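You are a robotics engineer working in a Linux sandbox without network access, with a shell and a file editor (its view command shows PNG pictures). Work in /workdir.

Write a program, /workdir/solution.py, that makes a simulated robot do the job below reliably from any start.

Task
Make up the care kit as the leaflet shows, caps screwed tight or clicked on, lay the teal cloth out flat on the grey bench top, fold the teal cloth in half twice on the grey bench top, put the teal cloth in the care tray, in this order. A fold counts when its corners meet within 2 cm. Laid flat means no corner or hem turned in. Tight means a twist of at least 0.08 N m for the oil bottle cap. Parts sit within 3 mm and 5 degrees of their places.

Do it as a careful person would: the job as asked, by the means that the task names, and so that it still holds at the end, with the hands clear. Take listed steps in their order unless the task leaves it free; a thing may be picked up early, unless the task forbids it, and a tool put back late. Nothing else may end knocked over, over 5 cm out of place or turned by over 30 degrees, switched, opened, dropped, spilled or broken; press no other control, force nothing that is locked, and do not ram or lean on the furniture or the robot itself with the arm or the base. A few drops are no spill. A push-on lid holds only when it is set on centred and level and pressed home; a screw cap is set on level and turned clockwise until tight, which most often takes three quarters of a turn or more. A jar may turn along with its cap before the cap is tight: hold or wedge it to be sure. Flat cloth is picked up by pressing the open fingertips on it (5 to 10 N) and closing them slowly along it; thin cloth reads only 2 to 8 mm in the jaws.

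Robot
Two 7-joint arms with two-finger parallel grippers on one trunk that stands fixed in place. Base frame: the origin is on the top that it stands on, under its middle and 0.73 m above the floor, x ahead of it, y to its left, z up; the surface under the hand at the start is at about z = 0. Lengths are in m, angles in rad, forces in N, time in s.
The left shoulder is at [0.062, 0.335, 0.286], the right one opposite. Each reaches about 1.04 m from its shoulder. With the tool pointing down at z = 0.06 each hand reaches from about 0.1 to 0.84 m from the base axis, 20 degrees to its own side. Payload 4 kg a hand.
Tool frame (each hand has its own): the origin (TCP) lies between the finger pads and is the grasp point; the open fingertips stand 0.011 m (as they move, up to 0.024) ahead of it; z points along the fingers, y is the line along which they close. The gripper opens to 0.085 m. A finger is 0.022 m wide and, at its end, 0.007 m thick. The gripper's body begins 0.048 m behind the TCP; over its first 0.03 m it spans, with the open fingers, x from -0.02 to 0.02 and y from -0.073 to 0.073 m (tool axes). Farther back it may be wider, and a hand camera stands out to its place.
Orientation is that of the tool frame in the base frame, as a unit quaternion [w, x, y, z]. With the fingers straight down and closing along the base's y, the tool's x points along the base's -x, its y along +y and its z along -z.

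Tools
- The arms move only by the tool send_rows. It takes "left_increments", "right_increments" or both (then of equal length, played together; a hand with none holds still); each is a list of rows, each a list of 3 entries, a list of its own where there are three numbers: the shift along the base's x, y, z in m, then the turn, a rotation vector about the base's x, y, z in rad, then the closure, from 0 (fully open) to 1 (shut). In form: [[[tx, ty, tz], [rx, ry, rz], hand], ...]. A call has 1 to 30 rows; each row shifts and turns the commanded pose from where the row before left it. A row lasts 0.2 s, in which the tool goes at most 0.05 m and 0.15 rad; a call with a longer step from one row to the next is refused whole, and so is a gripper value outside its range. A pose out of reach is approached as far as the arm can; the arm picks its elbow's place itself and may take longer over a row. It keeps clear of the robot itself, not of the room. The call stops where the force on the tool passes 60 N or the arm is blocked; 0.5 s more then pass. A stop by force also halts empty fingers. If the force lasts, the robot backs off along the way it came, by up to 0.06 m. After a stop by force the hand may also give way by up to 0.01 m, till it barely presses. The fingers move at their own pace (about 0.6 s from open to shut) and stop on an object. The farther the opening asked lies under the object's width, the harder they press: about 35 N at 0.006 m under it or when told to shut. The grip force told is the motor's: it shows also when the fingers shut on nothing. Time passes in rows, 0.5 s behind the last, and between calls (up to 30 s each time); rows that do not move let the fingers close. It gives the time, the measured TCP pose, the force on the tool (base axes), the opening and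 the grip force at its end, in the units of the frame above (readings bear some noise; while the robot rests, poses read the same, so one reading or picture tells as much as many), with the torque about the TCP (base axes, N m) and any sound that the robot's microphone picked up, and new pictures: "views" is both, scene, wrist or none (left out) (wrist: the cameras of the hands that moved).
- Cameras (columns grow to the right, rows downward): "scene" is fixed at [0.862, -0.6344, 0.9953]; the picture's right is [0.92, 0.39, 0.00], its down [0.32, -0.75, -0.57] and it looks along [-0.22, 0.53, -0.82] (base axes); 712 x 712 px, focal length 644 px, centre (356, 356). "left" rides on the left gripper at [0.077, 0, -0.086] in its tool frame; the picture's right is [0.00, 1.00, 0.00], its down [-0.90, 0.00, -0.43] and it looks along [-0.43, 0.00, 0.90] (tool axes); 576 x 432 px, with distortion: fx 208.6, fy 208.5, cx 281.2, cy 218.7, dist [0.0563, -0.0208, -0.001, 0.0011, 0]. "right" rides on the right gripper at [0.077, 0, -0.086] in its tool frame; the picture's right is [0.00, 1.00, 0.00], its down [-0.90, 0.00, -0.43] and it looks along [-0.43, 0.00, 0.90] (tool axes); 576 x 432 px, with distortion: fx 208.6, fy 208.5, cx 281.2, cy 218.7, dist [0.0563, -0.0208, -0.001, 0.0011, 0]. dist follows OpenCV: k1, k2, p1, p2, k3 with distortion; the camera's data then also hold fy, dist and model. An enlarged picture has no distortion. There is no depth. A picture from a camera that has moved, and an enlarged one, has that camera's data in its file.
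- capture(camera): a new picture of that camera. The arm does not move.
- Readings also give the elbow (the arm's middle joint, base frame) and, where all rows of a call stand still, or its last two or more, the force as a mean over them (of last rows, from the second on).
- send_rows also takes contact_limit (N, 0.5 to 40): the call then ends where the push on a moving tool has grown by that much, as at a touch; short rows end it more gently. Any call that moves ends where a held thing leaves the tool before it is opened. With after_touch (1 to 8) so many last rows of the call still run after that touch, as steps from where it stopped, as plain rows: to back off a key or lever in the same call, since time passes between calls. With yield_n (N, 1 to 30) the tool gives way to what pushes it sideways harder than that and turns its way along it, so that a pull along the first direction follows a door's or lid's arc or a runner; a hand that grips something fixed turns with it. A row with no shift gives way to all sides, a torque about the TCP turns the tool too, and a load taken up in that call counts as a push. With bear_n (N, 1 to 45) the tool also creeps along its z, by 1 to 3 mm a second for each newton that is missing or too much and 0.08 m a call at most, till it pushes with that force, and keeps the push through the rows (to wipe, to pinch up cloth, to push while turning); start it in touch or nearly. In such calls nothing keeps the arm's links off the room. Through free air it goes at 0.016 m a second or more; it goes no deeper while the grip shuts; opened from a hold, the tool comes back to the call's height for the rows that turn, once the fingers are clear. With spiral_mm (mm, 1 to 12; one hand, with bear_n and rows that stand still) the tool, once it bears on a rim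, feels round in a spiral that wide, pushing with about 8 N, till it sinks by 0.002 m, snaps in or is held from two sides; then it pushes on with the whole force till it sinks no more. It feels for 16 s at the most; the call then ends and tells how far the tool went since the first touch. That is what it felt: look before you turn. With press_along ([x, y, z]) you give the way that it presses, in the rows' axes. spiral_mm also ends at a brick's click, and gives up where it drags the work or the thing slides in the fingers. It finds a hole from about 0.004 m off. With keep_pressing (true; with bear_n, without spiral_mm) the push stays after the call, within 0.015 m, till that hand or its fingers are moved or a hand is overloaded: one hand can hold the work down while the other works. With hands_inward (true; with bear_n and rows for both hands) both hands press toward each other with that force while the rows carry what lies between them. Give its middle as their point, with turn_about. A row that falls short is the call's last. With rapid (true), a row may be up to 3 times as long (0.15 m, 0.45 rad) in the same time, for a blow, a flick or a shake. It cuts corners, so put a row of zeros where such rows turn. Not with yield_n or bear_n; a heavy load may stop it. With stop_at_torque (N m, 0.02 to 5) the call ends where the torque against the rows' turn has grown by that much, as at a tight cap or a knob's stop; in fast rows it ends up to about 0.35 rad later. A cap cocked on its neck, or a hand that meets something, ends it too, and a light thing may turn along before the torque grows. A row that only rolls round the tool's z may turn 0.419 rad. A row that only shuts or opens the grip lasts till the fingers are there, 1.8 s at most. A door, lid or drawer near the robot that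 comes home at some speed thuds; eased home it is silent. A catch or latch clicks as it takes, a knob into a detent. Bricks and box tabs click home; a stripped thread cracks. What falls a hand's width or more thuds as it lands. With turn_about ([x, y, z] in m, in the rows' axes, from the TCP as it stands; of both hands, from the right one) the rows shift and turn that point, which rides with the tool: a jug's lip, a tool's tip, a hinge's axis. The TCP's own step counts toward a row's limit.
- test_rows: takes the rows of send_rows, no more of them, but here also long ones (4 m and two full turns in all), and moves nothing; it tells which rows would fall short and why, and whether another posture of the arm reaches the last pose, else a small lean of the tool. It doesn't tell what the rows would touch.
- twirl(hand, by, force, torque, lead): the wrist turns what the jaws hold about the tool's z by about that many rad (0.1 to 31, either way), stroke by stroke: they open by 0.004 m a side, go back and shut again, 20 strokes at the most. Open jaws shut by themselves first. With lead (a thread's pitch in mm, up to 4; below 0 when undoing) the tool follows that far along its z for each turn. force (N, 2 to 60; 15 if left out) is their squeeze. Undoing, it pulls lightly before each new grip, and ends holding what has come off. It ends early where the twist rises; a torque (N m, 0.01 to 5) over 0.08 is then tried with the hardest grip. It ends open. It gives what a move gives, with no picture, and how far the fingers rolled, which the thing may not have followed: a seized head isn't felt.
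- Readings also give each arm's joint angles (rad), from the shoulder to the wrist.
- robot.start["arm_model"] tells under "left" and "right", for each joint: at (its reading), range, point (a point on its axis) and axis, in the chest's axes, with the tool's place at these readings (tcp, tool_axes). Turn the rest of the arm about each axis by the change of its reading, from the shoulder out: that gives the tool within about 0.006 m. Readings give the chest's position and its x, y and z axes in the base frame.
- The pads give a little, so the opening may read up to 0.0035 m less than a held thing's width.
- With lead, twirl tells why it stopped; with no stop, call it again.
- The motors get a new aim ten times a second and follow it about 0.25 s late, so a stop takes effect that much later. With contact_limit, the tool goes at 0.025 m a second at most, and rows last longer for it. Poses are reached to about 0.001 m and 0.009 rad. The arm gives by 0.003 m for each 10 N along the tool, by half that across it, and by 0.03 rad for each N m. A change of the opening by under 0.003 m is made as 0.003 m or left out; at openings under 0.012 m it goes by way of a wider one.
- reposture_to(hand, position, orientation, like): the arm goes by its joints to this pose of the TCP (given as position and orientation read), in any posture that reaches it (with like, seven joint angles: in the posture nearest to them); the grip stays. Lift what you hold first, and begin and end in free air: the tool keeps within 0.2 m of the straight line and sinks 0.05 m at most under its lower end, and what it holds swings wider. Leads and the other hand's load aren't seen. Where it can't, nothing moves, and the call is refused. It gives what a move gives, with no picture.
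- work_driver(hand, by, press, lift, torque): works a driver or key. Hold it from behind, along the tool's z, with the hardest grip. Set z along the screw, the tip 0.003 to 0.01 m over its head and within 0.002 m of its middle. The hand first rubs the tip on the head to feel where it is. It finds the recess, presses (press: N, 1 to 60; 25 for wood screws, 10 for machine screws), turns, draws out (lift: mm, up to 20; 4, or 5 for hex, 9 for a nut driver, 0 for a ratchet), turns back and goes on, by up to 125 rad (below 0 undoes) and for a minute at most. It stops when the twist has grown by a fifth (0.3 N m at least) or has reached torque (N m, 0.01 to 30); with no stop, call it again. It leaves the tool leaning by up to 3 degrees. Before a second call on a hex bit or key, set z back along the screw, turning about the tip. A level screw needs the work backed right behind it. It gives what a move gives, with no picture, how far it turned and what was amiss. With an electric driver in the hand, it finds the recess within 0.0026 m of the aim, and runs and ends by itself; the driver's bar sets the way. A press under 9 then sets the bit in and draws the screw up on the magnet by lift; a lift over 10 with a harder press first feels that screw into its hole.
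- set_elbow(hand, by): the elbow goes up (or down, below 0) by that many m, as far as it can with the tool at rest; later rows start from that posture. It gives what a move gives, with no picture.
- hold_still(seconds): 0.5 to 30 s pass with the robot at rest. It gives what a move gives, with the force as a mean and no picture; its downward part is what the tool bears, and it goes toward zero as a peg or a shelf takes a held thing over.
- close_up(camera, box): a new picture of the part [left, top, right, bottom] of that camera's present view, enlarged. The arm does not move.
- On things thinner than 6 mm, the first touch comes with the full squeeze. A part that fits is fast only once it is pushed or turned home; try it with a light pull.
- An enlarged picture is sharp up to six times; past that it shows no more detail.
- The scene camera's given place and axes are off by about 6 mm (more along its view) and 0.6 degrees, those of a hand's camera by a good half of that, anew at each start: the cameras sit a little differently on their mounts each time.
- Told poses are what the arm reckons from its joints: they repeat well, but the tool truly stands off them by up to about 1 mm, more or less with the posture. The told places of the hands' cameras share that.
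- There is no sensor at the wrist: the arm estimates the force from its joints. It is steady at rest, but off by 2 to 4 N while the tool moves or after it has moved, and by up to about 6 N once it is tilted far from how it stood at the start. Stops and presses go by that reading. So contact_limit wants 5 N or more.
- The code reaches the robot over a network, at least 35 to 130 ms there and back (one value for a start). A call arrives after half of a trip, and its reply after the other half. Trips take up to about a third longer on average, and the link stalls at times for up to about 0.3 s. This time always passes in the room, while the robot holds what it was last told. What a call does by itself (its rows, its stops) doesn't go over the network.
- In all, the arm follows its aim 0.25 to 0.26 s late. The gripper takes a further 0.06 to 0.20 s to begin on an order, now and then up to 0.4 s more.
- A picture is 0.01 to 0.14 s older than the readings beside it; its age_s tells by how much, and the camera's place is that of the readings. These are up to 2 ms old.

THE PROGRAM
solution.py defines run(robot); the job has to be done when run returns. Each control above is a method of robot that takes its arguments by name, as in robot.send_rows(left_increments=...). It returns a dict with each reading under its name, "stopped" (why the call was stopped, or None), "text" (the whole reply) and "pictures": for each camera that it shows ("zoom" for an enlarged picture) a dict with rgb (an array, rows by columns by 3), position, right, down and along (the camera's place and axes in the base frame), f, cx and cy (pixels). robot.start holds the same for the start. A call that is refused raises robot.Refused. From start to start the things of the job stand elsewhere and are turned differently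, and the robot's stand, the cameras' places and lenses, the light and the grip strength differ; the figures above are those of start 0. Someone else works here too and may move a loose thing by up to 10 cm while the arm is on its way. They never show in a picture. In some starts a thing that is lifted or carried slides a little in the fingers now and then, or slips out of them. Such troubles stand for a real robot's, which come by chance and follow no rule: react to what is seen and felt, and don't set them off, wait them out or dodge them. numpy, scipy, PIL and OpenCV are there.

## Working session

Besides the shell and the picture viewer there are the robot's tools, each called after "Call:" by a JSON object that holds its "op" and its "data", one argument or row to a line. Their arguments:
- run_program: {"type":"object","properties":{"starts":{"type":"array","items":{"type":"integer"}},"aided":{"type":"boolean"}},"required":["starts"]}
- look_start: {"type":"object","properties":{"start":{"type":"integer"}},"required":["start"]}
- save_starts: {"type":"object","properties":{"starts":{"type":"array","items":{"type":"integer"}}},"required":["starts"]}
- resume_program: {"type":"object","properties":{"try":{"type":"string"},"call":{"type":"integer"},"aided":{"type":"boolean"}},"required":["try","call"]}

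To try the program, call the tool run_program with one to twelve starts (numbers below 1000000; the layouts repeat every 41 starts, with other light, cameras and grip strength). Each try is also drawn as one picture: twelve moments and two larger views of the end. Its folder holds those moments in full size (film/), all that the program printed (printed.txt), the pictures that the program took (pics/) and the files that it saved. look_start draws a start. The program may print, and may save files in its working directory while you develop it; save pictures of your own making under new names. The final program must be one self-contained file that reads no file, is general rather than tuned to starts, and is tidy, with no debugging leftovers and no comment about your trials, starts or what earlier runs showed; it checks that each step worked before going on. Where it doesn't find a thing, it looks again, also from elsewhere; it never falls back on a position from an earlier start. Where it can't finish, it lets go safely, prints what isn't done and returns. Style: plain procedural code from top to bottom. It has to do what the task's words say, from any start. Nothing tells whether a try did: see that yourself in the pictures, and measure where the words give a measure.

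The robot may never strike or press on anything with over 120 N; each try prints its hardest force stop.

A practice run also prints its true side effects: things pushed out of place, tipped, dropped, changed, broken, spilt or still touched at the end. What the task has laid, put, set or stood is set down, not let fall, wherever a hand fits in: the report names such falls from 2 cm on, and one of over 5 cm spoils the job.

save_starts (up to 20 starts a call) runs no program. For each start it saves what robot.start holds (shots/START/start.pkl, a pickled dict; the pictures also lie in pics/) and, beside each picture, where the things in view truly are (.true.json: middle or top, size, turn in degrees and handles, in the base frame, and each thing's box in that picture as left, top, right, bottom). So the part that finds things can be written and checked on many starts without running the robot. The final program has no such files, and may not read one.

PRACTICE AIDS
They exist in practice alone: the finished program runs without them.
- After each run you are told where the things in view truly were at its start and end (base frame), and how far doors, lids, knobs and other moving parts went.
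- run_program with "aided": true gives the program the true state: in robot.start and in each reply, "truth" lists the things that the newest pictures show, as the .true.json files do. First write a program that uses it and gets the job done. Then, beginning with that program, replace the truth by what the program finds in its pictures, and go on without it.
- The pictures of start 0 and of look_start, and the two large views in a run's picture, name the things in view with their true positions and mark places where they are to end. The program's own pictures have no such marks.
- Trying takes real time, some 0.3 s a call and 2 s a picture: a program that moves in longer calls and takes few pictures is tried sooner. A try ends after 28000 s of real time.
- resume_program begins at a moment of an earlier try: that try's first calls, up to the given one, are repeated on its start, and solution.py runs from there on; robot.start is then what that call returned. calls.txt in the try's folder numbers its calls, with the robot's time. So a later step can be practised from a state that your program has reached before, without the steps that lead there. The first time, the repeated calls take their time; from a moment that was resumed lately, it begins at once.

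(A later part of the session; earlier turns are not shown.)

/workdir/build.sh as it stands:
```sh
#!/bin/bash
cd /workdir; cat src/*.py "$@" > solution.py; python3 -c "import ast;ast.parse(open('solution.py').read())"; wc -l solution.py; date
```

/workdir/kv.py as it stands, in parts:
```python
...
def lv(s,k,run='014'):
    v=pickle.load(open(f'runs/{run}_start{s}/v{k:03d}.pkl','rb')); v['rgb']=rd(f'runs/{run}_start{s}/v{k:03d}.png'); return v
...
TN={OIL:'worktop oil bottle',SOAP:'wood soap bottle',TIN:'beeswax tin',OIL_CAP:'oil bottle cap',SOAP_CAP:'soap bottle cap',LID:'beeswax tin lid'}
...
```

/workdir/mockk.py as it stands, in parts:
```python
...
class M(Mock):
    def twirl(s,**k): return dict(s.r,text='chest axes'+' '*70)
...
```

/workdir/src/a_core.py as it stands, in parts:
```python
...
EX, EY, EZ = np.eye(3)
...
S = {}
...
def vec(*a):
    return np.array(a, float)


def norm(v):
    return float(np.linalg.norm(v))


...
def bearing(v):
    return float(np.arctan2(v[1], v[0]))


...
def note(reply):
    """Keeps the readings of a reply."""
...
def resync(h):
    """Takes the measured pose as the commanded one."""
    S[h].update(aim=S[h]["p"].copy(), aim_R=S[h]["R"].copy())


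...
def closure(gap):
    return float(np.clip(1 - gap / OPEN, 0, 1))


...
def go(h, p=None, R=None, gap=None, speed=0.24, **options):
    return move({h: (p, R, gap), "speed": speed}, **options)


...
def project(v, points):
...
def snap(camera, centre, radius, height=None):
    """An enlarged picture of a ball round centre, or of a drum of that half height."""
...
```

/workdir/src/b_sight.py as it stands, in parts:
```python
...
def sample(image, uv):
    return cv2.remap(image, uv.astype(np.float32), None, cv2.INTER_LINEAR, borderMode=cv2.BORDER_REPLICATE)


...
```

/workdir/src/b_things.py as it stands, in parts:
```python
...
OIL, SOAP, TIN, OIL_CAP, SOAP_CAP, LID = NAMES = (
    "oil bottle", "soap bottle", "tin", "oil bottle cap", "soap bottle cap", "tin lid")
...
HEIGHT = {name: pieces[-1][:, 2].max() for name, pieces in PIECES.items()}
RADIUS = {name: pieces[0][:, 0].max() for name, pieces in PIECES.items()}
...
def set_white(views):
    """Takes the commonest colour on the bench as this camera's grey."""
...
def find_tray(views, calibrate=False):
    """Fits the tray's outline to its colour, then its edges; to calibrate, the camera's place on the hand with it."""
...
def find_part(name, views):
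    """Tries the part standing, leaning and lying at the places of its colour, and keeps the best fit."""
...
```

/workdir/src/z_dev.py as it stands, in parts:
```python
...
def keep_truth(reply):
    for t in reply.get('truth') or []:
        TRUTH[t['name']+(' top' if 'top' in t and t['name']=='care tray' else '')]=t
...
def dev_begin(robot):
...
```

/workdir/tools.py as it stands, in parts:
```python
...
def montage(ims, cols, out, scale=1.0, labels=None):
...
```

```bash
cd /workdir; ls runs | tail -20; ./lg.sh 015 | head -20; cat lg.sh; cat runs/015_start7/log.txt | cut -c1-260 | tail -90; cat runs/016*/printed.txt | cut -c1-600
```

```text
013_start14
013_start2
013_start4
013_start6
013_start7
013_start9
014_start1
014_start12
014_start13
014_start16
014_start18
014_start29
014_start3
014_start7
014_start8
015_start1
015_start13
015_start18
015_start7
016_start7
== /workdir/runs/015_start1/log.txt
TRAY [0.5088, 0.3019, -0.0001] 0.0506 0.9895 (0.0953 0.4242 0.1239 0.9895) [0.0009, 0.0015, 0.0014, 0.0037, -0.0079, 0.0098]
FOUND oil bottle 1.151 [0.4415, 0.5189, 0.016] [-0.7475, 0.0003, 0.6642]
FOUND tin 1.4009 [0.6445, 0.5183, 0.0098] [-0.0193, -0.0167, 0.9997]
FOUND tin lid 1.2901 [0.5665, 0.6696, 0.0013] [0.0104, -0.0065, 0.9999]
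FOUND oil bottle cap 1.1865 [0.4901, 0.4801, 0.0071] [0.0088, -0.4426, 0.8967]
FOUND soap bottle cap 1.3803 [0.5873, 0.5699, 0.0091] [-0.0204, -0.0156, 0.9997]
FOUND soap bottle 1.2025 [0.5429, 0.4981, 0.0088] [-0.0004, -0.0026, 1.0]
PLAN oil bottle 1.7781 36.0 0.0618 [0.2156, -0.002, -0.9765] -179.7819
FOLLOW oil bottle 1.3832 [-0.9113, 0.0375, -0.5035] [0.3665, -0.6685, -0.5802]
FOLLOW oil bottle 1.3687 [-0.4811, 0.453, 0.6599] [0.031, -0.3091, 0.0764]
GRIP oil bottle 0.0421 [2.5, 0.0, 1.7]
INHAND oil bottle 1.1042 [1.9668, 0.3686, -0.8063] [0.0922, -0.6162, 0.0249]
INHAND2 oil bottle 1.0111 [1.1354, 0.2719, -0.0019] [0.0, 0.0, -0.0076]
TRAY 0.8032 [-0.8556, -0.2971, -0.0122] -0.0894
AIM [-0.3782, 0.7558, -0.878] [0.23, 0.2632, -0.2425]
AIM [-0.0605, -0.8845, 0.0987] [-0.1293, 0.0365, 0.119]
PLAN soap bottle 0.0049 0.0 0.0559 [-0.0, 0.0001, -1.0] -172.5041
FOLLOW soap bottle 1.1703 [-1.063, 0.6232, 0.0328] [0.0023, -0.0272, 0.0]
FOLLOW soap bottle 1.1364 [-0.6937, -0.0397, 0.0574] [0.0029, -0.0314, 0.0]
#!/bin/bash
for f in /workdir/runs/$1*/log.txt; do echo "== $f"; grep "OFF\|stop\|^[A-Za-z]" $f | grep -v "changed by as much" | cut -c1-${2:-300}; done
  snap 24 left
FOLLOW oil bottle cap 1.2495 [0.0724, -0.2118, 0.0089] [0.0001, 0.0003, 0.0]
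  mv t=75.0 w=126 (l 2 [0.4767, 0.5381, 0.0341] e [0.2, 0.4, -0.3] gap 0.0487 F [0.3, -0.6, 0.6] q7 -0.667 )
  mv t=76.1 w=128 (l 1 [0.4767, 0.5381, 0.0344] e [0.2, 0.4, 0.0] gap 0.0288 F [0.4, -0.6, 0.6] q7 -0.667 )
GRIP oil bottle cap 0.0288 [0.4, -0.6, 0.6]
  mv t=79.3 w=133 (l 12 [0.4243, 0.2314, 0.1508] e [0.4, 0.1, -0.6] gap 0.0288 F [1.1, 0.4, -0.1] q7 -1.599 )
  snap 25 left
INHAND oil bottle cap 1.0788 [-0.2897, 0.9322, 1.2252] [-0.0132, -1.3784, 0.0]
INHAND2 oil bottle cap 0.7998 [0.3594, 0.8699, 0.0003] [-0.0, -0.0, 0.0]
  snap 26 left
TRAY 0.9183 [0.3234, 0.3376, 0.147] 0.1095
  mv t=80.3 w=137 (l 1 [0.4236, 0.2315, 0.1418] e [0.6, -0.2, -0.4] gap 0.0288 F [0.6, -0.8, -0.3] q7 -1.604 )
AIM [0.2045, -0.2745, 0.2048] [0.0899, -0.0811, 0.3334]
  mv t=81.1 w=139 (l 1 [0.4235, 0.232, 0.1408] e [0.7, -0.0, -0.2] gap 0.0288 F [0.6, -0.9, -0.2] q7 -1.595 )
AIM [0.0976, 0.218, 0.2047] [0.09, -0.0805, -0.1529]
  snap 27 scene
  mv t=82.6 w=143 (l 1 [0.4234, 0.2323, 0.1302] e [0.6, 0.3, 8.2] gap 0.0288 F [0.4, -0.9, 1.2] q7 -1.581 ) stopped in row 1 (left hand): the force on the tool changed by as much as was asked; the commanded pose now lies on the row's line, as far along as the 
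DEPTH oil bottle cap [-0.0392, 0.5554, 5.6025] stopped in row 1 (left hand): the force on the tool changed by as much as was asked; the commanded pose now lies on the row's line, as far along as the tool got
TWIRL s rolled: 12.008
strokes: 5 [0.4225, 0.2324, 0.1253]
  mv t=132.5 w=216 (l 1 [0.4225, 0.2324, 0.1253] e [0.0, 0.0, 0.0] gap 0.0384 F [0.9, -1.1, -0.3] q7 0.541 )
  mv t=133.7 w=217 (l 3 [0.4224, 0.2309, 0.2005] e [-0.4, 0.2, 0.2] gap 0.0384 F [0.9, -0.5, -1.0] q7 0.611 )
  snap 28 left
PLAN soap bottle cap 0.2739 0.0 0.0459 [-0.0, 0.0, -1.0] -235.3745
  mv t=137.3 w=223 (l 11 [0.5368, 0.6017, 0.1038] e [-0.0, 0.2, -0.2] gap 0.0465 F [0.3, -0.9, 1.1] q7 1.374 )
  snap 29 left
FOLLOW soap bottle cap 1.3715 [-0.366, -0.6646, 0.0076] [-0.0009, -0.0011, -0.0]
  mv t=138.4 w=225 (l 2 [0.5372, 0.6012, 0.0596] e [0.7, 0.4, 0.6] gap 0.0465 F [0.7, -0.5, 0.5] q7 1.361 )
  snap 30 left
FOLLOW soap bottle cap 1.3932 [-0.1623, -0.1029, 0.012] [-0.0007, -0.0009, -0.0]
  mv t=139.5 w=227 (l 2 [0.5369, 0.6007, 0.0275] e [0.6, 0.0, -0.1] gap 0.0465 F [0.3, -1.6, 0.9] q7 1.354 )
  mv t=140.6 w=229 (l 1 [0.5369, 0.6007, 0.0277] e [0.6, 0.0, 0.1] gap 0.026 F [0.2, -1.6, 0.8] q7 1.354 )
GRIP soap bottle cap 0.026 [0.2, -1.6, 0.8]
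  mv t=143.6 w=234 (l 11 [0.4246, 0.2899, 0.1404] e [-0.4, 0.1, 0.3] gap 0.026 F [0.7, 0.3, -0.1] q7 1.243 )
  snap 31 left
INHAND soap bottle cap 1.0432 [-0.4916, -0.8553, 0.7337] [0.0076, 0.7985, -0.0]
INHAND2 soap bottle cap 0.9895 [0.1134, -0.8183, 0.0005] [0.0, 0.0, -0.0]
  snap 32 left
TRAY 0.7242 [-0.5784, -0.6857, 0.3058] -0.0349
  mv t=144.7 w=237 (l 1 [0.4243, 0.2884, 0.1302] e [0.4, -0.5, 0.1] gap 0.026 F [0.0, 0.3, 1.8] q7 1.225 )
AIM [0.6515, -0.7051, -0.1939] [-0.1151, 0.1613, -0.1181]
  mv t=145.4 w=239 (l 1 [0.4232, 0.2895, 0.1292] e [-0.0, -0.1, -0.1] gap 0.026 F [0.8, -0.5, 0.7] q7 1.218 )
AIM [-0.2158, 0.4736, -0.1854] [0.0441, -0.3256, 0.0448]
  snap 33 scene
  mv t=147.1 w=244 (l 1 [0.4238, 0.2898, 0.1137] e [0.6, 0.2, 3.4] gap 0.026 F [1.1, -1.1, 2.5] q7 1.199 ) stopped in row 1 (left hand): the force on the tool changed by as much as was asked; the commanded pose now lies on the row's line, as far along as the t
DEPTH soap bottle cap [0.3842, 0.7736, 0.3146] stopped in row 1 (left hand): the force on the tool changed by as much as was asked; the commanded pose now lies on the row's line, as far along as the tool got
  mv t=149.3 w=249 (l 8 [0.424, 0.2892, 0.1124] e [0.2, -0.6, -1.3] gap 0.026 F [0.5, -0.9, 12.5] q7 1.196 ) heard: snap
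DEPTH soap bottle cap [0.5856, 0.1711, -0.9854] None
  mv t=151.4 w=254 (l 8 [0.4252, 0.2892, 0.1117] e [1.2, 0.0, -0.7] gap 0.026 F [-3.3, 0.3, 28.9] q7 1.187 )
DEPTH soap bottle cap [1.9022, 0.2884, -1.6788] None
  mv t=152.8 w=256 (l 1 [0.4249, 0.2891, 0.1118] e [-0.3, -0.1, 0.1] gap 0.0357 F [1.2, -0.3, 0.7] q7 1.187 )
  mv t=154.7 w=258 (l 3 [0.4224, 0.2889, 0.1743] e [-2.0, -0.1, -12.5] gap 0.0357 F [1.2, -0.8, -0.6] q7 1.272 )
  snap 34 left
PLAN tin lid 0.2671 0.0 0.0743 [-0.0, 0.0, -1.0] 89.1166
  mv t=158.6 w=265 (l 11 [0.625, 0.6172, 0.0983] e [0.5, 0.3, -0.3] gap 0.0747 F [0.0, -0.4, -0.2] q7 1.89 )
  snap 35 left
FOLLOW tin lid 1.2324 [-0.0161, -0.5248, 0.0285] [0.0025, 0.0013, -0.0]
  mv t=159.6 w=266 (l 2 [0.6252, 0.6161, 0.0537] e [0.7, -0.2, 0.1] gap 0.0747 F [0.9, 0.1, 1.3] q7 1.883 )
  snap 36 left
FOLLOW tin lid 1.266 [-0.2306, -0.1509, 0.0514] [0.0074, 0.0024, -0.0]
  mv t=160.7 w=268 (l 2 [0.6246, 0.6162, 0.0226] e [0.3, 0.0, -0.1] gap 0.0747 F [0.6, -0.5, 0.5] q7 1.876 )
  mv t=162.3 w=271 (l 1 [0.6243, 0.6161, 0.0224] e [0.0, -0.1, -0.3] gap 0.0539 F [0.5, -0.6, 0.0] q7 1.876 )
GRIP tin lid 0.0539 [0.5, -0.6, 0.0]
  mv t=164.9 w=276 (l 10 [0.4257, 0.3521, 0.0832] e [0.5, -0.3, 0.4] gap 0.0539 F [0.3, -0.4, 0.7] q7 1.34 )
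  snap 37 left
INHAND tin lid 0.7981 [-1.7466, -0.3911, 0.8413] [-0.0359, -6.3322, -0.0]
INHAND2 tin lid 0.6825 [0.4715, -0.4447, -0.0001] [-0.0, -0.0, 0.0]
  snap 38 left
TRAY 0.6823 [0.0678, 0.1913, -0.3222] 0.0071
  mv t=166.0 w=280 (l 1 [0.4252, 0.3516, 0.0718] e [1.0, -0.9, -0.3] gap 0.0539 F [0.5, -1.2, 0.9] q7 1.333 )
AIM [0.3705, -0.5763, -0.7037] [-0.0705, 0.162, 0.037]
  mv t=166.8 w=282 (l 1 [0.4245, 0.3525, 0.072] e [0.7, -0.5, 0.2] gap 0.0539 F [0.2, -1.2, 1.1] q7 1.335 )
AIM [-0.298, 0.3549, 0.4977] [0.0101, 0.0805, 0.037]
  snap 39 scene
  mv t=168.4 w=286 (l 1 [0.4249, 0.3532, 0.0596] e [1.1, 0.2, 5.8] gap 0.0539 F [0.8, -0.3, 2.6] q7 1.319 ) stopped in row 1 (left hand): the force on the tool changed by as much as was asked; the commanded pose now lies on the row's line, as far along as the 
DEPTH tin lid [0.102, 1.0549, 3.0977] stopped in row 1 (left hand): the force on the tool changed by as much as was asked; the commanded pose now lies on the row's line, as far along as the tool got
  mv t=170.5 w=291 (l 8 [0.4252, 0.3529, 0.0583] e [0.3, -0.3, -1.3] gap 0.0539 F [-1.5, 0.0, 13.2] q7 1.316 ) heard: snap
DEPTH tin lid [0.402, 0.7549, 1.7977] None
  mv t=172.7 w=297 (l 8 [0.4257, 0.3526, 0.056] e [0.5, -0.3, -2.3] gap 0.0539 F [-3.7, 1.0, 29.3] q7 1.306 )
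DEPTH tin lid [0.9651, 0.5172, -0.4994] None
  mv t=174.5 w=300 (l 1 [0.4257, 0.3524, 0.0562] e [0.0, -0.2, 0.2] gap 0.0645 F [1.3, -0.5, 0.9] q7 1.306 )
  mv t=176.5 w=304 (l 3 [0.4246, 0.3522, 0.1186] e [-1.0, -0.1, -12.6] gap 0.0645 F [1.0, -0.3, 0.3] q7 1.393 )
  snap 40 left
END {name:care tray centre:(0.521 0.295 0.015) size:(0.198 0.27 0.03) yaw:89.0 tilt:0 foot_top_z:(0.0 0.03)}
END {name:beeswax tin centre:(0.426 0.354 0.026) size:(0.054 0.054 0.04) yaw:-107.0 tilt:0 foot_top_z:(0.006 0.046)}
END {name:wood soap bottle centre:(0.425 0.291 0.052) size:(0.036 0.036 0.092) yaw:91.0 tilt:0 foot_top_z:(0.006 0.098)}
END {name:worktop oil bottle centre:(0.423 0.232 0.059) size:(0.042 0.042 0.105) yaw:178.0 tilt:0 foot_top_z:(0.006 0.111)}
END {name:oil bottle cap centre:(0.423 0.232 0.107) size:(0.029 0.029 0.017) yaw:130.0 tilt:0 foot_top_z:(0.098 0.115)}
END {name:soap bottle cap centre:(0.425 0.291 0.095) size:(0.026 0.026 0.019) yaw:55.0 tilt:0 foot_top_z:(0.085 0.104)}
END {name:beeswax tin lid centre:(0.426 0.354 0.043) size:(0.055 0.055 0.013) yaw:33.0 tilt:0 foot_top_z:(0.036 0.049)}
87.7 q7 -0.84 z 0.1299 [0.06, -0.11, -0.02] [0.3, -0.7, 1.3] 0.0288 stopped in row 4 (left hand): the torque grew by the amount asked; the commanded pose is n ['stopped in row 4 (left hand): the torque grew by the amount asked; the commanded pose is now the measured one']
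clock: 89.3
left_position: [0.4233, 0.2318, 0.1299]
left_orientation: [-0.002, 0.943, 0.332, 0.002]
left_contact_force: [0.1, -0.8, 1.3]
left_mean force: [0.13, -0.77, 1.3]
left_moment: [0.06, -0.1, -0.01]
left_finger_gap: 0.0288
left_grip_force: 39.9
left_joint angles: [0.398, 0.403, 0.176, 2.009, -0.096, 0.735, -0.843]
left_elbow: [0.215, 0.2711, 0.6722]
right_position: [0.4496, -0.2198, 0.3296]
right_orientation: [-0.002, 0.707, 0.707, 0.002]
right_contact_force: [-0.2, 0.3, 1.1]
right_mean force: [-0.25, 0.37, 1.15]
right_moment: [-0.01, 0.0, 0.07]
right_finger_gap: 0.0853
right_grip_force: 0.1
right_joint angles: [0.581, 0.23, 0.405, 1.536, -0.098, 1.393, 1.4]
right_elbow: [0.146, -0.2811, 0.695]
chest position: [0.0001, 0.0, 0.2859]
chest axes: [[1.0, 0.0, 0.0], [0.0, 1.0, 0.0], [0.0, 0.0, 1.0]]
90.4 q7 -0.80 z 0.1299 [-0.11, 0.07, 0.05] [0.2, -0.8, 0.1] 0.0288  []
91.6 q7 -0.76 z 0.1299 [-0.07, -0.16, 0.09] [0.0, -0.8, 1.0] 0.0288  []
92.7 q7 -0.72 z 0.1299 [-0.08, -0.13, 0.01] [0.2, -0.1, 0.7] 0.0288  []
: [[1.0, 0.0, 0.0], [0.0, 1.0, 0.0], [0.0, 0.0, 1.0]]
fingers rolled: 2.007
strokes: 2 100.4
```

View /workdir/start0/pics/000_scene.png

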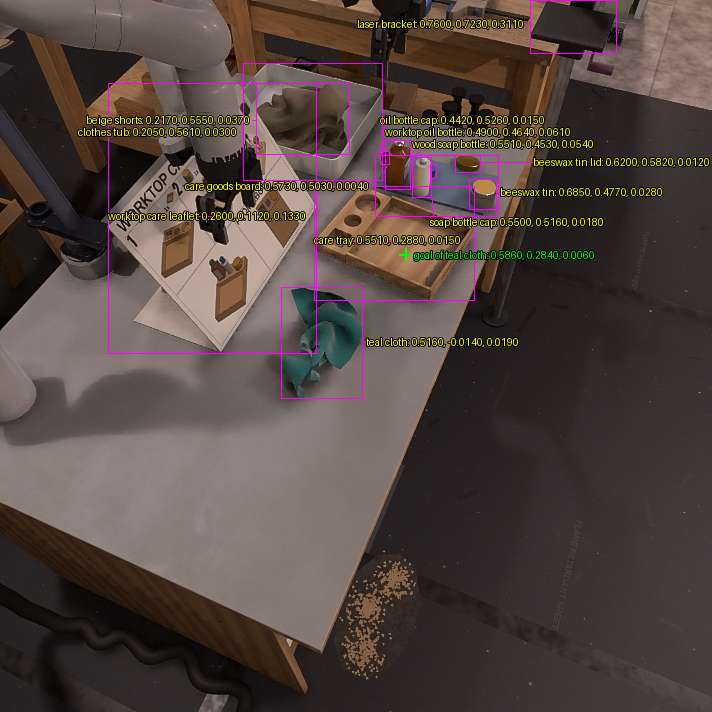

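```bash
cd /workdir; ls runs | head -30; ls runs/001*/ | head -40; ls tmp | head -80
```

```text
003_start4
004_start0
005_start1
005_start16
005_start4
005_start8
006_start0
006_start11
006_start14
006_start2
006_start7
006_start9
007_start0
007_start11
007_start14
007_start2
007_start7
007_start9
008_start0
008_start11
008_start14
008_start2
008_start7
008_start9
009_start9
010_start9
011_start9
012_start9
013_start0
013_start11
m.png
m2.png
mock
parts.pkl
t1.py
t2.py
t3.py
t4.py
t5.py
t6.py
t7.py
tray.pklls: cannot access 'runs/001*/': No such file or directory
```

```bash
cd /workdir; ls runs; ls runs/003_start4 runs/004_start0 runs/004_start0/pics runs/003_start4/pics | head -90; ls pics shots | head -60
```

```text
003_start4
004_start0
005_start1
005_start16
005_start4
005_start8
006_start0
006_start11
006_start14
006_start2
006_start7
006_start9
007_start0
007_start11
007_start14
007_start2
007_start7
007_start9
008_start0
008_start11
008_start14
008_start2
008_start7
008_start9
009_start9
010_start9
011_start9
012_start9
013_start0
013_start11
013_start14
013_start2
013_start4
013_start6
013_start7
013_start9
014_start1
014_start12
014_start13
014_start16
014_start18
014_start29
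014_start3
014_start7
014_start8
015_start1
015_start13
015_start18
015_start7
016_start7
runs/003_start4:
calls.txt
film
film.png
leaf.png
leaf1.png
leaf2.png
leaf3.png
leaf4.png
lparts.png
parts.png
pics
printed.txt
solution.py

runs/003_start4/pics:
000_left.json
000_left.png
000_right.json
000_right.png
000_scene.json
000_scene.png
001_zoom.json
001_zoom.png
002_zoom.json
002_zoom.png
003_zoom.json
003_zoom.png
004_zoom.json
004_zoom.png
005_zoom.json
005_zoom.png
006_zoom.json
006_zoom.png
007_zoom.json
007_zoom.png

runs/004_start0:
a.png
a2.png
b.png
c.png
calls.txt
d.png
e.png
f.png
film
film.png
g.png
h.png
pics
printed.txt
solution.py

runs/004_start0/pics:
000_left.json
000_left.png
000_right.json
000_right.png
000_scene.json
000_scene.png
002_right.json
002_right.png
003_zoom.json
003_zoom.png
005_right.json
005_right.png
009_right.json
009_right.png
011_right.json
011_right.png
014_scene.json
014_scene.png
015_right.json
015_right.png
019_left.json
019_left.png
020_scene.json
020_scene.png
pics:

shots:
0
1
10
11
12
13
14
15
16
17
18
19
2
20
21
22
23
24
25
26
27
28
29
3
4
5
6
7
8
9
```

View /workdir/runs/004_start0/pics/002_right.png

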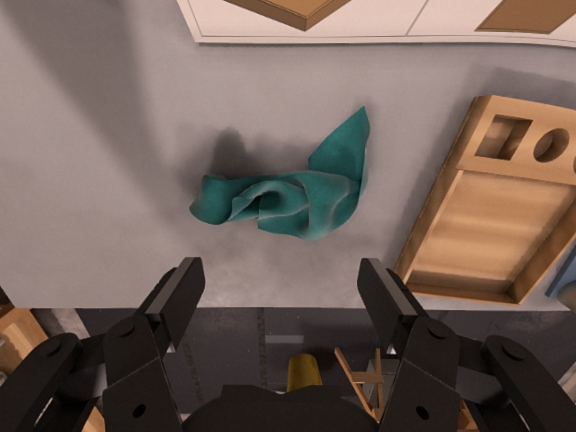

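View /workdir/runs/004_start0/a.png

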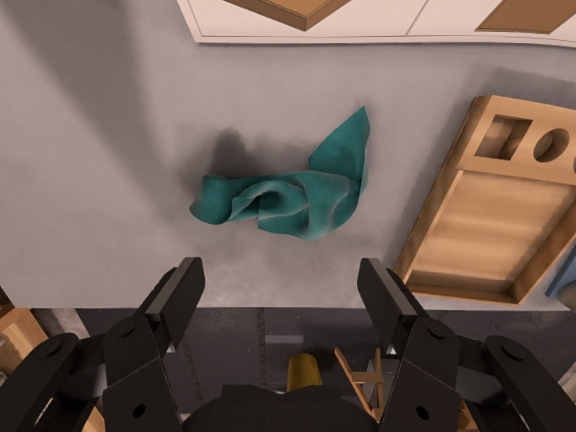

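View /workdir/runs/003_start4/leaf.png

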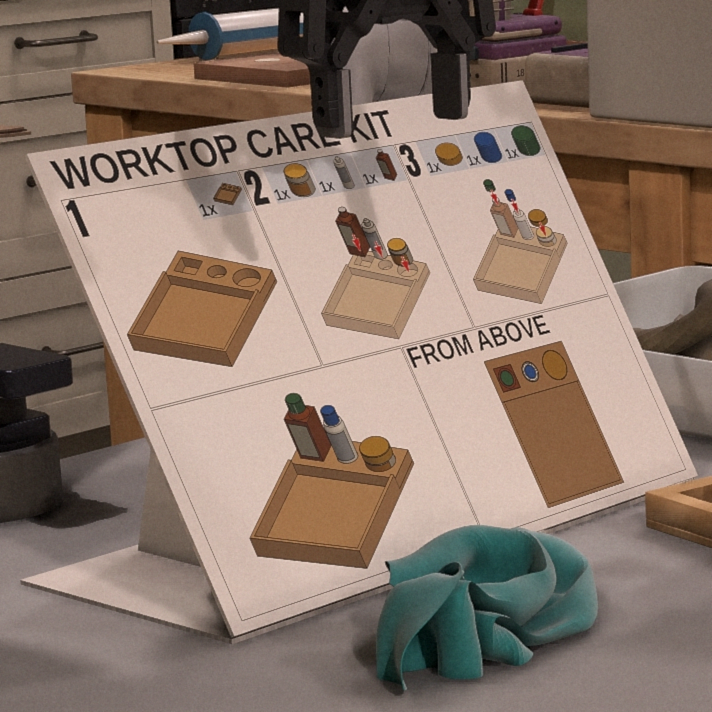

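```bash
cd /workdir; cat kv.py tools.py vs.py; cat tmp/t5.py; ls runs/015_start7 | head -80
```

```text
import pickle, glob, numpy as np, cv2, time
from tools import *
for f in ('a_core','b_sight','b_things'): exec(open(f'src/{f}.py').read())
def trace(*a): pass
def lv(s,k,run='014'):
    v=pickle.load(open(f'runs/{run}_start{s}/v{k:03d}.pkl','rb')); v['rgb']=rd(f'runs/{run}_start{s}/v{k:03d}.png'); return v
STARTS=(1,3,7,8,12,13,16,18,29)
TN={OIL:'worktop oil bottle',SOAP:'wood soap bottle',TIN:'beeswax tin',OIL_CAP:'oil bottle cap',SOAP_CAP:'soap bottle cap',LID:'beeswax tin lid'}
def draw(v,edges,c,R,img=None,col=(0,255,0)):
    img=v['rgb'].copy() if img is None else img
    P,n=edges(c,R,v)
    for u in project(v,c+P@R.T):
        if in_picture(v,u): img[int(round(u[1])),int(round(u[0]))]=col
    return img
import numpy as np, cv2, json, pickle, glob
from PIL import Image
def montage(ims, cols, out, scale=1.0, labels=None):
    ims=[cv2.resize(i,None,fx=scale,fy=scale,interpolation=cv2.INTER_AREA if scale<1 else cv2.INTER_CUBIC) if scale!=1 else i.copy() for i in ims]
    h=max(i.shape[0] for i in ims); w=max(i.shape[1] for i in ims)
    rows=(len(ims)+cols-1)//cols
    M=np.zeros((rows*h,cols*w,3),np.uint8)
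    for k,i in enumerate(ims):
        i=np.ascontiguousarray(i)
        if labels is not None: cv2.putText(i,str(labels[k]),(4,18),0,0.6,(255,255,0),2)
        M[k//cols*h:k//cols*h+i.shape[0],k%cols*w:k%cols*w+i.shape[1]]=i
    Image.fromarray(M).save(out)
def start(n): return pickle.load(open(f'/workdir/shots/{n}/start.pkl','rb'))
def truth(n):
    d={}
    for c in ('left','right','scene'):
        for t in json.load(open(f'/workdir/shots/{n}/pics/000_{c}.true.json'))['things']:
            nm=t['name']+(' top' if 'top' in t and t['name']=='care tray' else '')
            d[nm]=t
    return d
def rd(p): return np.array(Image.open(p).convert('RGB'))
import sys
from tools import *
fs=sorted(glob.glob('runs/%s*/v*.png'%sys.argv[1]))
if len(sys.argv)>4: fs=[f for f in fs if int(f[-7:-4]) in eval(sys.argv[4])]
ims=[rd(f) for f in fs]
ims=[cv2.resize(i,(435,435)) if i.shape[0]==712 else i for i in ims]
ims=[np.clip(i*(110/max(np.median(i),40))**0.7,0,255).astype(np.uint8) for i in ims]
montage(ims,int(sys.argv[2]),'tmp/m.png',float(sys.argv[3]),[f[-7:-4] for f in fs])
exec(open('kv.py').read())
L=[]
def trace(*a): L.append(a)
for s in STARTS:
    S.update(left={},right={},things={}); V=[lv(s,k) for k in range(1,5)]; T=lv(s,18)['truth']; t0=time.time()
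    set_white(V); ok=find_tray(V,True); a=L[-1]
    print(s,ok,np.round(1000*(S['tray'][0]-at(T['care tray']['centre'],0)),1),round(a[3],2),np.round(a[4],2),np.round(1000*a[5],1),rectangle(V,'board',.008),T['care goods board']['centre'],'%.1fs'%(time.time()-t0))
    for n in (OIL,TIN,LID,OIL_CAP,SOAP_CAP,SOAP):
        t0=time.time(); ok=find_part(n,V); t=T[TN[n]]
        if ok: c,R=S['things'][n]; print('   %-16s %.2f'%(n,L[-1][2]),np.round(1000*(middle_of(n,c,R)-t['centre']-S['tray'][0]+at(T['care tray']['centre'],0)),1),round(np.degrees(np.arccos(R[2,2])),1),t['tilt'],'%.1fs'%(time.time()-t0))
        else: print('   NOT',n,L[-1])
calls.txt
d007_hand.png
d013_hand.png
d019_hand.png
d025_hand.png
d031_hand.png
d037_hand.png
film
film.png
log.txt
pics
printed.txt
solution.py
v001.pkl
v001.png
v002.pkl
v002.png
v003.pkl
v003.png
v004.pkl
v004.png
v005.pkl
v005.png
v006.pkl
v006.png
v007.pkl
v007.png
v008.pkl
v008.png
v009.pkl
v009.png
v010.pkl
v010.png
v011.pkl
v011.png
v012.pkl
v012.png
v013.pkl
v013.png
v014.pkl
v014.png
v015.pkl
v015.png
v016.pkl
v016.png
v017.pkl
v017.png
v018.pkl
v018.png
v019.pkl
v019.png
v020.pkl
v020.png
v021.pkl
v021.png
v022.pkl
v022.png
v023.pkl
v023.png
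v024.pkl
v024.png
v025.pkl
v025.png
v026.pkl
v026.png
v027.pkl
v027.png
v028.pkl
v028.png
v029.pkl
v029.png
v030.pkl
v030.png
v031.pkl
v031.png
v032.pkl
v032.png
v033.pkl
v033.png
v034.pkl
```

```bash
cd /workdir; cat > tmp/t8.py <<'E'
exec(open('kv.py').read())
L=[]
def trace(*a): L.append(a)
ims=[]
for s in (3,7,12,13,29):
    S.update(left={},right={},things={}); V=[lv(s,k) for k in range(1,5)]; T=lv(s,18)['truth']
    set_white(V); find_tray(V,True)
    for n in (OIL,TIN,SOAP): find_part(n,V)
    row=[]
    for n in (OIL,SOAP,TIN):
        c,R=S['things'][n]; r=RADIUS[n]
        a=np.linspace(0,2*np.pi,240,endpoint=False); z=np.linspace(HEIGHT[n]*0.85,0,80)
        rr=r/np.maximum(abs(np.cos(a)),abs(np.sin(a))) if n==OIL else r+0*a
        P=np.stack([rr*np.cos(a)+0*z[:,None],rr*np.sin(a)+0*z[:,None],z[:,None]+0*a],-1)
        N=np.stack([np.cos(a),np.sin(a),0*a],-1)@R.T
        W=c+P@R.T
        acc=np.zeros((80,240,3)); wt=np.zeros((80,240))
        for v in V:
            d=v['p']-W; d/=np.linalg.norm(d,axis=-1,keepdims=True)
            w=np.maximum((d*N).sum(-1),0)**4
            acc+=w[...,None]*sample(v['rgb'],project(v,W)); wt+=w
        img=np.clip(acc/np.maximum(wt,1e-9)[...,None]*1.3,0,255).astype(np.uint8)
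        ya=(np.radians(T[TN[n]]['yaw'])-bearing(R[:,0]))%(2*np.pi)
        img[:10,int(ya/2/np.pi*240)%240]=(0,255,0)
        ims.append(img)
montage(ims,3,'tmp/m.png',1.6)
E
python3 tmp/t8.py
```

```text
(no output)
```

View /workdir/tmp/m.png

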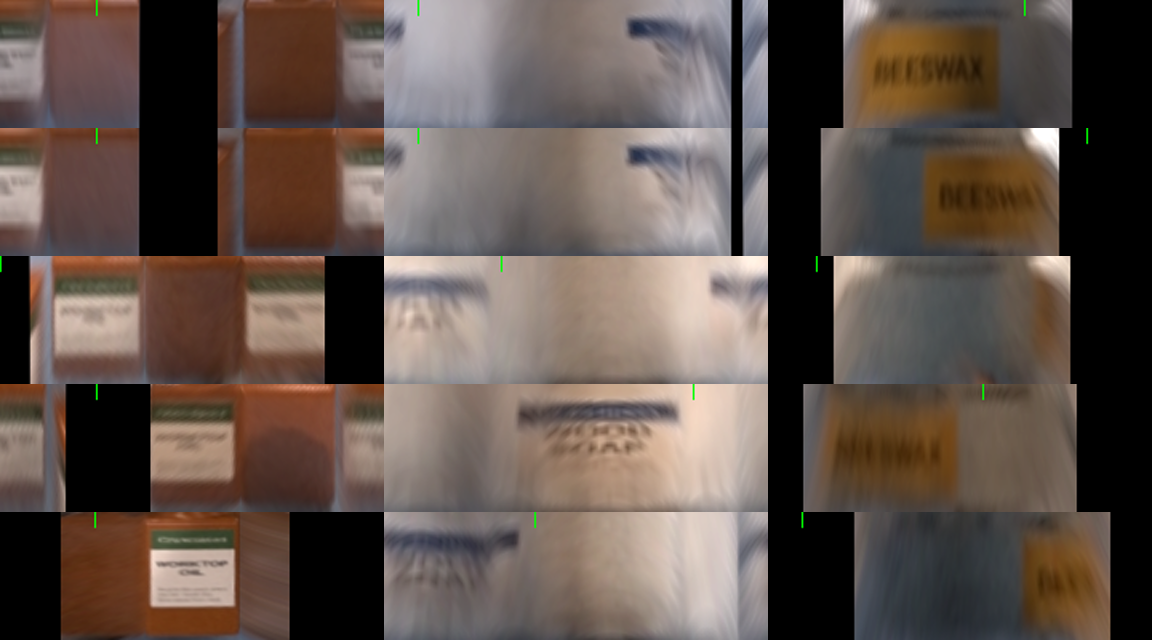

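```bash
cd /workdir
cat > exp/k4.py <<'E'
def run(robot):
    dev_begin(robot); S['left']['grip']=1.0
    for k in range(7):
        r=robot.twirl(hand='left',by=4,force=20,torque=0.14,lead=3); keep_truth(r)
        print(r['clock'],r['left_position'],r['left_moment'],r['left_contact_force'],r['left_finger_gap'],r['stopped'],r['text'].split('chest axes')[1].split('\n',1)[1:], [k for k in r if 'left' not in k and 'right' not in k] if k==0 else '')
        note(r); resync('left')
        v=snap('scene',vec(0.423,0.232,0.1),0.05); print(TRUTH['oil bottle cap'],TRUTH['worktop oil bottle']['yaw'])
    S['left']['grip']=closure(S['left']['gap']); go('left',S['left']['p']+0.1*EZ); snap('scene',vec(0.423,0.232,0.1),0.05)
E
./build.sh exp/k4.py
```

```text
1308 solution.py
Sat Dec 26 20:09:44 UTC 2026
```

Call:
{"op": "resume_program", "data": {
  "try": "015_start7",
  "call": 76,
  "aided": true
}}

```text
start 7: the program ran to its end; ended at 193 s after 20 calls; force stops 0; side effects: none; picture: runs/017_start7/film.png
truly, at the start (base frame, m): care tray middle [0.522, 0.293, 0.015], turned 90.0 degrees; beeswax tin middle [0.696, 0.457, 0.026], turned -31.0 degrees; wood soap bottle middle [0.56, 0.464, 0.054], turned 90.0 degrees; worktop oil bottle middle [0.476, 0.464, 0.061], turned 90.0 degrees; oil bottle cap middle [0.476, 0.538, 0.017], turned 90.0 degrees; soap bottle cap middle [0.536, 0.602, 0.01], turned 90.0 degrees; beeswax tin lid middle [0.624, 0.617, 0.007], turned 33.0 degrees; teal cloth middle [0.499, 0.015, 0.018], its own corners [[0.541, -0.095, 0.001], [0.521, 0.005, 0.002], [0.387, 0.109, 0.001], [0.567, 0.026, 0.01]], 23% lying open; grey bench top top [0.34, 0.113, 0.0], turned 90.0 degrees; care tray top [0.557, 0.293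, 0.006], turned 90.0 degrees; worktop care leaflet middle [0.26, 0.112, 0.133], turned 90.0 degrees; care goods board middle [0.56, 0.5, 0.004], turned 90.0 degrees; laser bracket middle [0.76, 0.723, 0.311], slid to -0.0 (shut 0.0, open 0.16); beige shorts middle [0.217, 0.555, 0.037], its own corners (two of the hem, then the upper outer ends) [[0.226, 0.606, 0.005], [0.107, 0.599, 0.005], [0.094, 0.49, 0.009], [0.244, 0.465, 0.007]], the middle of its top edge [0.139, 0.536, 0.005], 19% lying open; clothes tub middle [0.205, 0.561, 0.03], turned -180.0 degrees; blue quick clamp release tab middle [0.507, 0.941, 0.163], slid to -0.0 (shut 0.0, open 0.004)
truly, at the end (base frame, m): care tray middle [0.538, 0.238, 0.015], turned 60.0 degrees; beeswax tin middle [0.483, 0.337, 0.026], turned -136.0 degrees; wood soap bottle middle [0.452, 0.283, 0.052], turned 62.0 degrees; worktop oil bottle middle [0.422, 0.232, 0.059], turned 152.0 degrees; oil bottle cap middle [0.422, 0.232, 0.107], turned 69.0 degrees; soap bottle cap middle [0.536, 0.602, 0.01], turned 90.0 degrees; beeswax tin lid middle [0.624, 0.617, 0.007], turned 33.0 degrees; teal cloth middle [0.499, 0.015, 0.018], its own corners [[0.541, -0.095, 0.001], [0.521, 0.005, 0.002], [0.387, 0.109, 0.001], [0.567, 0.026, 0.01]], 23% lying open; grey bench top top [0.34, 0.113, 0.0], turned 90.0 degrees; care tray top [0.569, 0.221, 0.006], turned 60.0 degrees; worktop care leaflet middle [0.26, 0.112, 0.133], turned 90.0 degrees; care goods board middle [0.56, 0.5, 0.004], turned 90.0 degrees; beige shorts middle [0.217, 0.555, 0.037], its own corners (two of the hem, then the upper outer ends) [[0.226, 0.606, 0.005], [0.107, 0.599, 0.005], [0.094, 0.49, 0.009], [0.244, 0.465, 0.007]], the middle of its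 top edge [0.139, 0.536, 0.005], 19% lying open; clothes tub middle [0.205, 0.561, 0.03], turned -180.0 degrees
truly, parts that move: laser bracket slides from 0 (shut) to 160 (open) mm: -0 at the start, -0 to -0 on the way, -0 at the end; blue quick clamp release tab slides from 0 (shut) to 4 (open) mm: -0 at the start, -0 to -0 on the way, -0 at the end
94.0 [0.4224, 0.2336, 0.1285] [0.01, -0.01, -0.05] [0.1, -0.5, 0.4] 0.0425 None ['fingers rolled: 3.997\nstrokes: 2'] ['stopped', 'text', 'clock', 'chest position', 'chest axes', 'fingers rolled', 'strokes', 'truth', 'pictures']
{'name': 'oil bottle cap', 'centre': [0.422, 0.232, 0.111], 'size': [0.029, 0.029, 0.017], 'yaw': -132.0, 'tilt': 0, 'foot_top_z': [0.102, 0.119]} 179.0
114.4 [0.4221, 0.2333, 0.1263] [0.15, -0.13, 0.07] [0.1, -0.9, -0.5] 0.0428 None ['fingers rolled: 3.997\nstrokes: 3'] 
{'name': 'oil bottle cap', 'centre': [0.422, 0.233, 0.109], 'size': [0.029, 0.029, 0.017], 'yaw': -1.0, 'tilt': 0, 'foot_top_z': [0.1, 0.117]} 179.0
133.8 [0.4232, 0.2312, 0.124] [0.05, 0.01, -0.04] [0.9, 0.0, 0.4] 0.0428 None ['fingers rolled: 3.997\nstrokes: 2'] 
{'name': 'oil bottle cap', 'centre': [0.422, 0.232, 0.107], 'size': [0.029, 0.029, 0.017], 'yaw': 129.0, 'tilt': 0, 'foot_top_z': [0.098, 0.115]} 179.0
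156.0 [0.4227, 0.2319, 0.1232] [0.04, 0.03, -0.19] [0.6, -0.1, -0.4] 0.0437 the twist at the wrist rose to the torque asked for ['fingers rolled: 0.384\nstrokes: 2\nstopped: the twist at the wrist rose to the torque asked for'] 
{'name': 'oil bottle cap', 'centre': [0.423, 0.232, 0.107], 'size': [0.029, 0.029, 0.017], 'yaw': 98.0, 'tilt': 0, 'foot_top_z': [0.098, 0.115]} -179.0
167.9 [0.4227, 0.2323, 0.1231] [0.18, 0.0, -0.11] [0.9, -1.7, 0.5] 0.0431 the twist at the wrist rose to the torque asked for ['fingers rolled: 0.035\nstrokes: 2\nstopped: the twist at the wrist rose to the torque asked for'] 
{'name': 'oil bottle cap', 'centre': [0.423, 0.232, 0.107], 'size': [0.029, 0.029, 0.017], 'yaw': 91.0, 'tilt': 0, 'foot_top_z': [0.098, 0.115]} 174.0
179.7 [0.4222, 0.2324, 0.1231] [0.0, 0.03, -0.11] [0.2, -0.3, 0.4] 0.0425 the twist at the wrist rose to the torque asked for ['fingers rolled: 0.035\nstrokes: 2\nstopped: the twist at the wrist rose to the torque asked for'] 
{'name': 'oil bottle cap', 'centre': [0.423, 0.232, 0.107], 'size': [0.029, 0.029, 0.017], 'yaw': 82.0, 'tilt': 0, 'foot_top_z': [0.098, 0.115]} 165.0
191.6 [0.4221, 0.2324, 0.1232] [0.11, -0.01, -0.19] [0.5, -1.1, 0.7] 0.0425 the twist at the wrist rose to the torque asked for ['fingers rolled: 0.035\nstrokes: 2\nstopped: the twist at the wrist rose to the torque asked for'] 
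{'name': 'oil bottle cap', 'centre': [0.422, 0.232, 0.107], 'size': [0.029, 0.029, 0.017], 'yaw': 69.0, 'tilt': 0, 'foot_top_z': [0.098, 0.115]} 152.0
```

```bash
cd /workdir
cat mockk.py; cat > tmp/t9.py <<'E'
exec(open('kv.py').read())
def trace(*a): pass
ims=[]
for s,n,r in ((8,SOAP,0.09),(16,SOAP,0.09),(29,SOAP_CAP,0.03)):
    S.update(left={},right={},things={}); V=[lv(s,k) for k in range(1,5)]; T=lv(s,18)['truth']
    c=vec(*T[TN[n]]['centre']); print(T[TN[n]])
    for v in V:
        u=project(v,c); h=int(r*v['f']/norm(c-v['p']))
        ims.append(cv2.resize(cv2.getRectSubPix(v['rgb'],(2*h,2*h),tuple(u)),(280,280),interpolation=cv2.INTER_CUBIC))
montage(ims,4,'tmp/m.png',1)
E
python3 tmp/t9.py; grep -h "heard\|DEPTH" runs/015*/log.txt | cut -c1-200 | sed 's/stopped in row.*//' | grep -B1 -A1 heard | cut -c1-170
```

```text
import sys,os,time
from mock import *
s=int(sys.argv[1]); pics=[os.path.abspath(f'runs/014_start{s}/v{k:03d}.pkl') for k in range(1,5)]
os.makedirs('tmp/mock',exist_ok=True); os.system('rm -f tmp/mock/*'); os.chdir('tmp/mock')
G={}; exec(compile(open('/workdir/solution.py').read(),'solution.py','exec'),G); S=G['S']
class M(Mock):
    def twirl(s,**k): return dict(s.r,text='chest axes'+' '*70)
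    def reposture_to(s,hand,position,orientation,like): s.r[hand+'_position']=position; s.r[hand+'_orientation']=orientation; s.r[hand+'_joint angles']=like; return dict(s.r)
    def hold_still(s,seconds): return dict(s.r)
def keep(f):
    def g(*a):
        old=dict(S['things']),S['tray'],S.get('grip'); G[f+'_'](*a); S['things'],S['tray'],S['grip']=old; return True
    G[f+'_']=G[f]; G[f]=g
for f in ('follow','follow_tray','check_grip'): keep(f)
G['holding']=lambda n: True
t=time.time(); G['run'](M(s,pics)); print(time.time()-t)
{'name': 'wood soap bottle', 'centre': [0.605, 0.364, 0.018], 'size': [0.036, 0.036, 0.092], 'yaw': 179.0, 'tilt': 90, 'foot_top_z': [-0.007, 0.043]}
{'name': 'wood soap bottle', 'centre': [0.68, 0.633, 0.018], 'size': [0.036, 0.036, 0.092], 'yaw': 180.0, 'tilt': 90, 'foot_top_z': [-0.003, 0.039]}
{'name': 'soap bottle cap', 'centre': [0.567, 0.589, 0.013], 'size': [0.026, 0.026, 0.019], 'yaw': -1.0, 'tilt': 90, 'foot_top_z': [-0.003, 0.028]}
DEPTH soap bottle cap [0.7054, -0.0348, 0.5639] None
  mv t=106.4 w=195 (l 8 [0.4986, 0.3974, 0.1126] e [0.2, 0.0, -1.3] gap 0.0257 F [-1.4, 0.6, 16.1] q7 0.099 ) heard: snap
DEPTH soap bottle cap [1.0167, -0.03, -0.7339] None
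--
DEPTH tin lid [0.2793, -0.5393, 3.2299] 
  mv t=126.7 w=233 (l 8 [0.5624, 0.4011, 0.0565] e [0.7, 0.4, -2.5] gap 0.0551 F [-3.8, -1.8, 14.4] q7 0.126 ) heard: snap
DEPTH tin lid [1.0238, -0.1809, 0.7296] None
--
DEPTH soap bottle cap [0.7903, -0.5501, 0.533] 
  mv t=164.0 w=291 (l 8 [0.5551, 0.3369, 0.1123] e [0.9, 0.0, -1.5] gap 0.026 F [-1.5, 1.5, 15.4] q7 2.456 ) heard: snap
DEPTH soap bottle cap [1.6238, -0.3911, -0.9737] None
--
DEPTH tin lid [2.2876, 0.1288, -1.5877] None
  mv t=189.6 w=354 (l 8 [0.6259, 0.3305, 0.0443] e [2.3, 0.0, -11.7] gap 0.054 F [-8.1, 1.2, 31.2] q7 0.07 ) heard: snap
DEPTH tin lid [4.7174, -0.0155, -13.2974] None
--
DEPTH soap bottle cap [0.3842, 0.7736, 0.3146] 
  mv t=149.3 w=249 (l 8 [0.424, 0.2892, 0.1124] e [0.2, -0.6, -1.3] gap 0.026 F [0.5, -0.9, 12.5] q7 1.196 ) heard: snap
DEPTH soap bottle cap [0.5856, 0.1711, -0.9854] None
--
DEPTH tin lid [0.102, 1.0549, 3.0977] 
  mv t=170.5 w=291 (l 8 [0.4252, 0.3529, 0.0583] e [0.3, -0.3, -1.3] gap 0.0539 F [-1.5, 0.0, 13.2] q7 1.316 ) heard: snap
DEPTH tin lid [0.402, 0.7549, 1.7977] None
```

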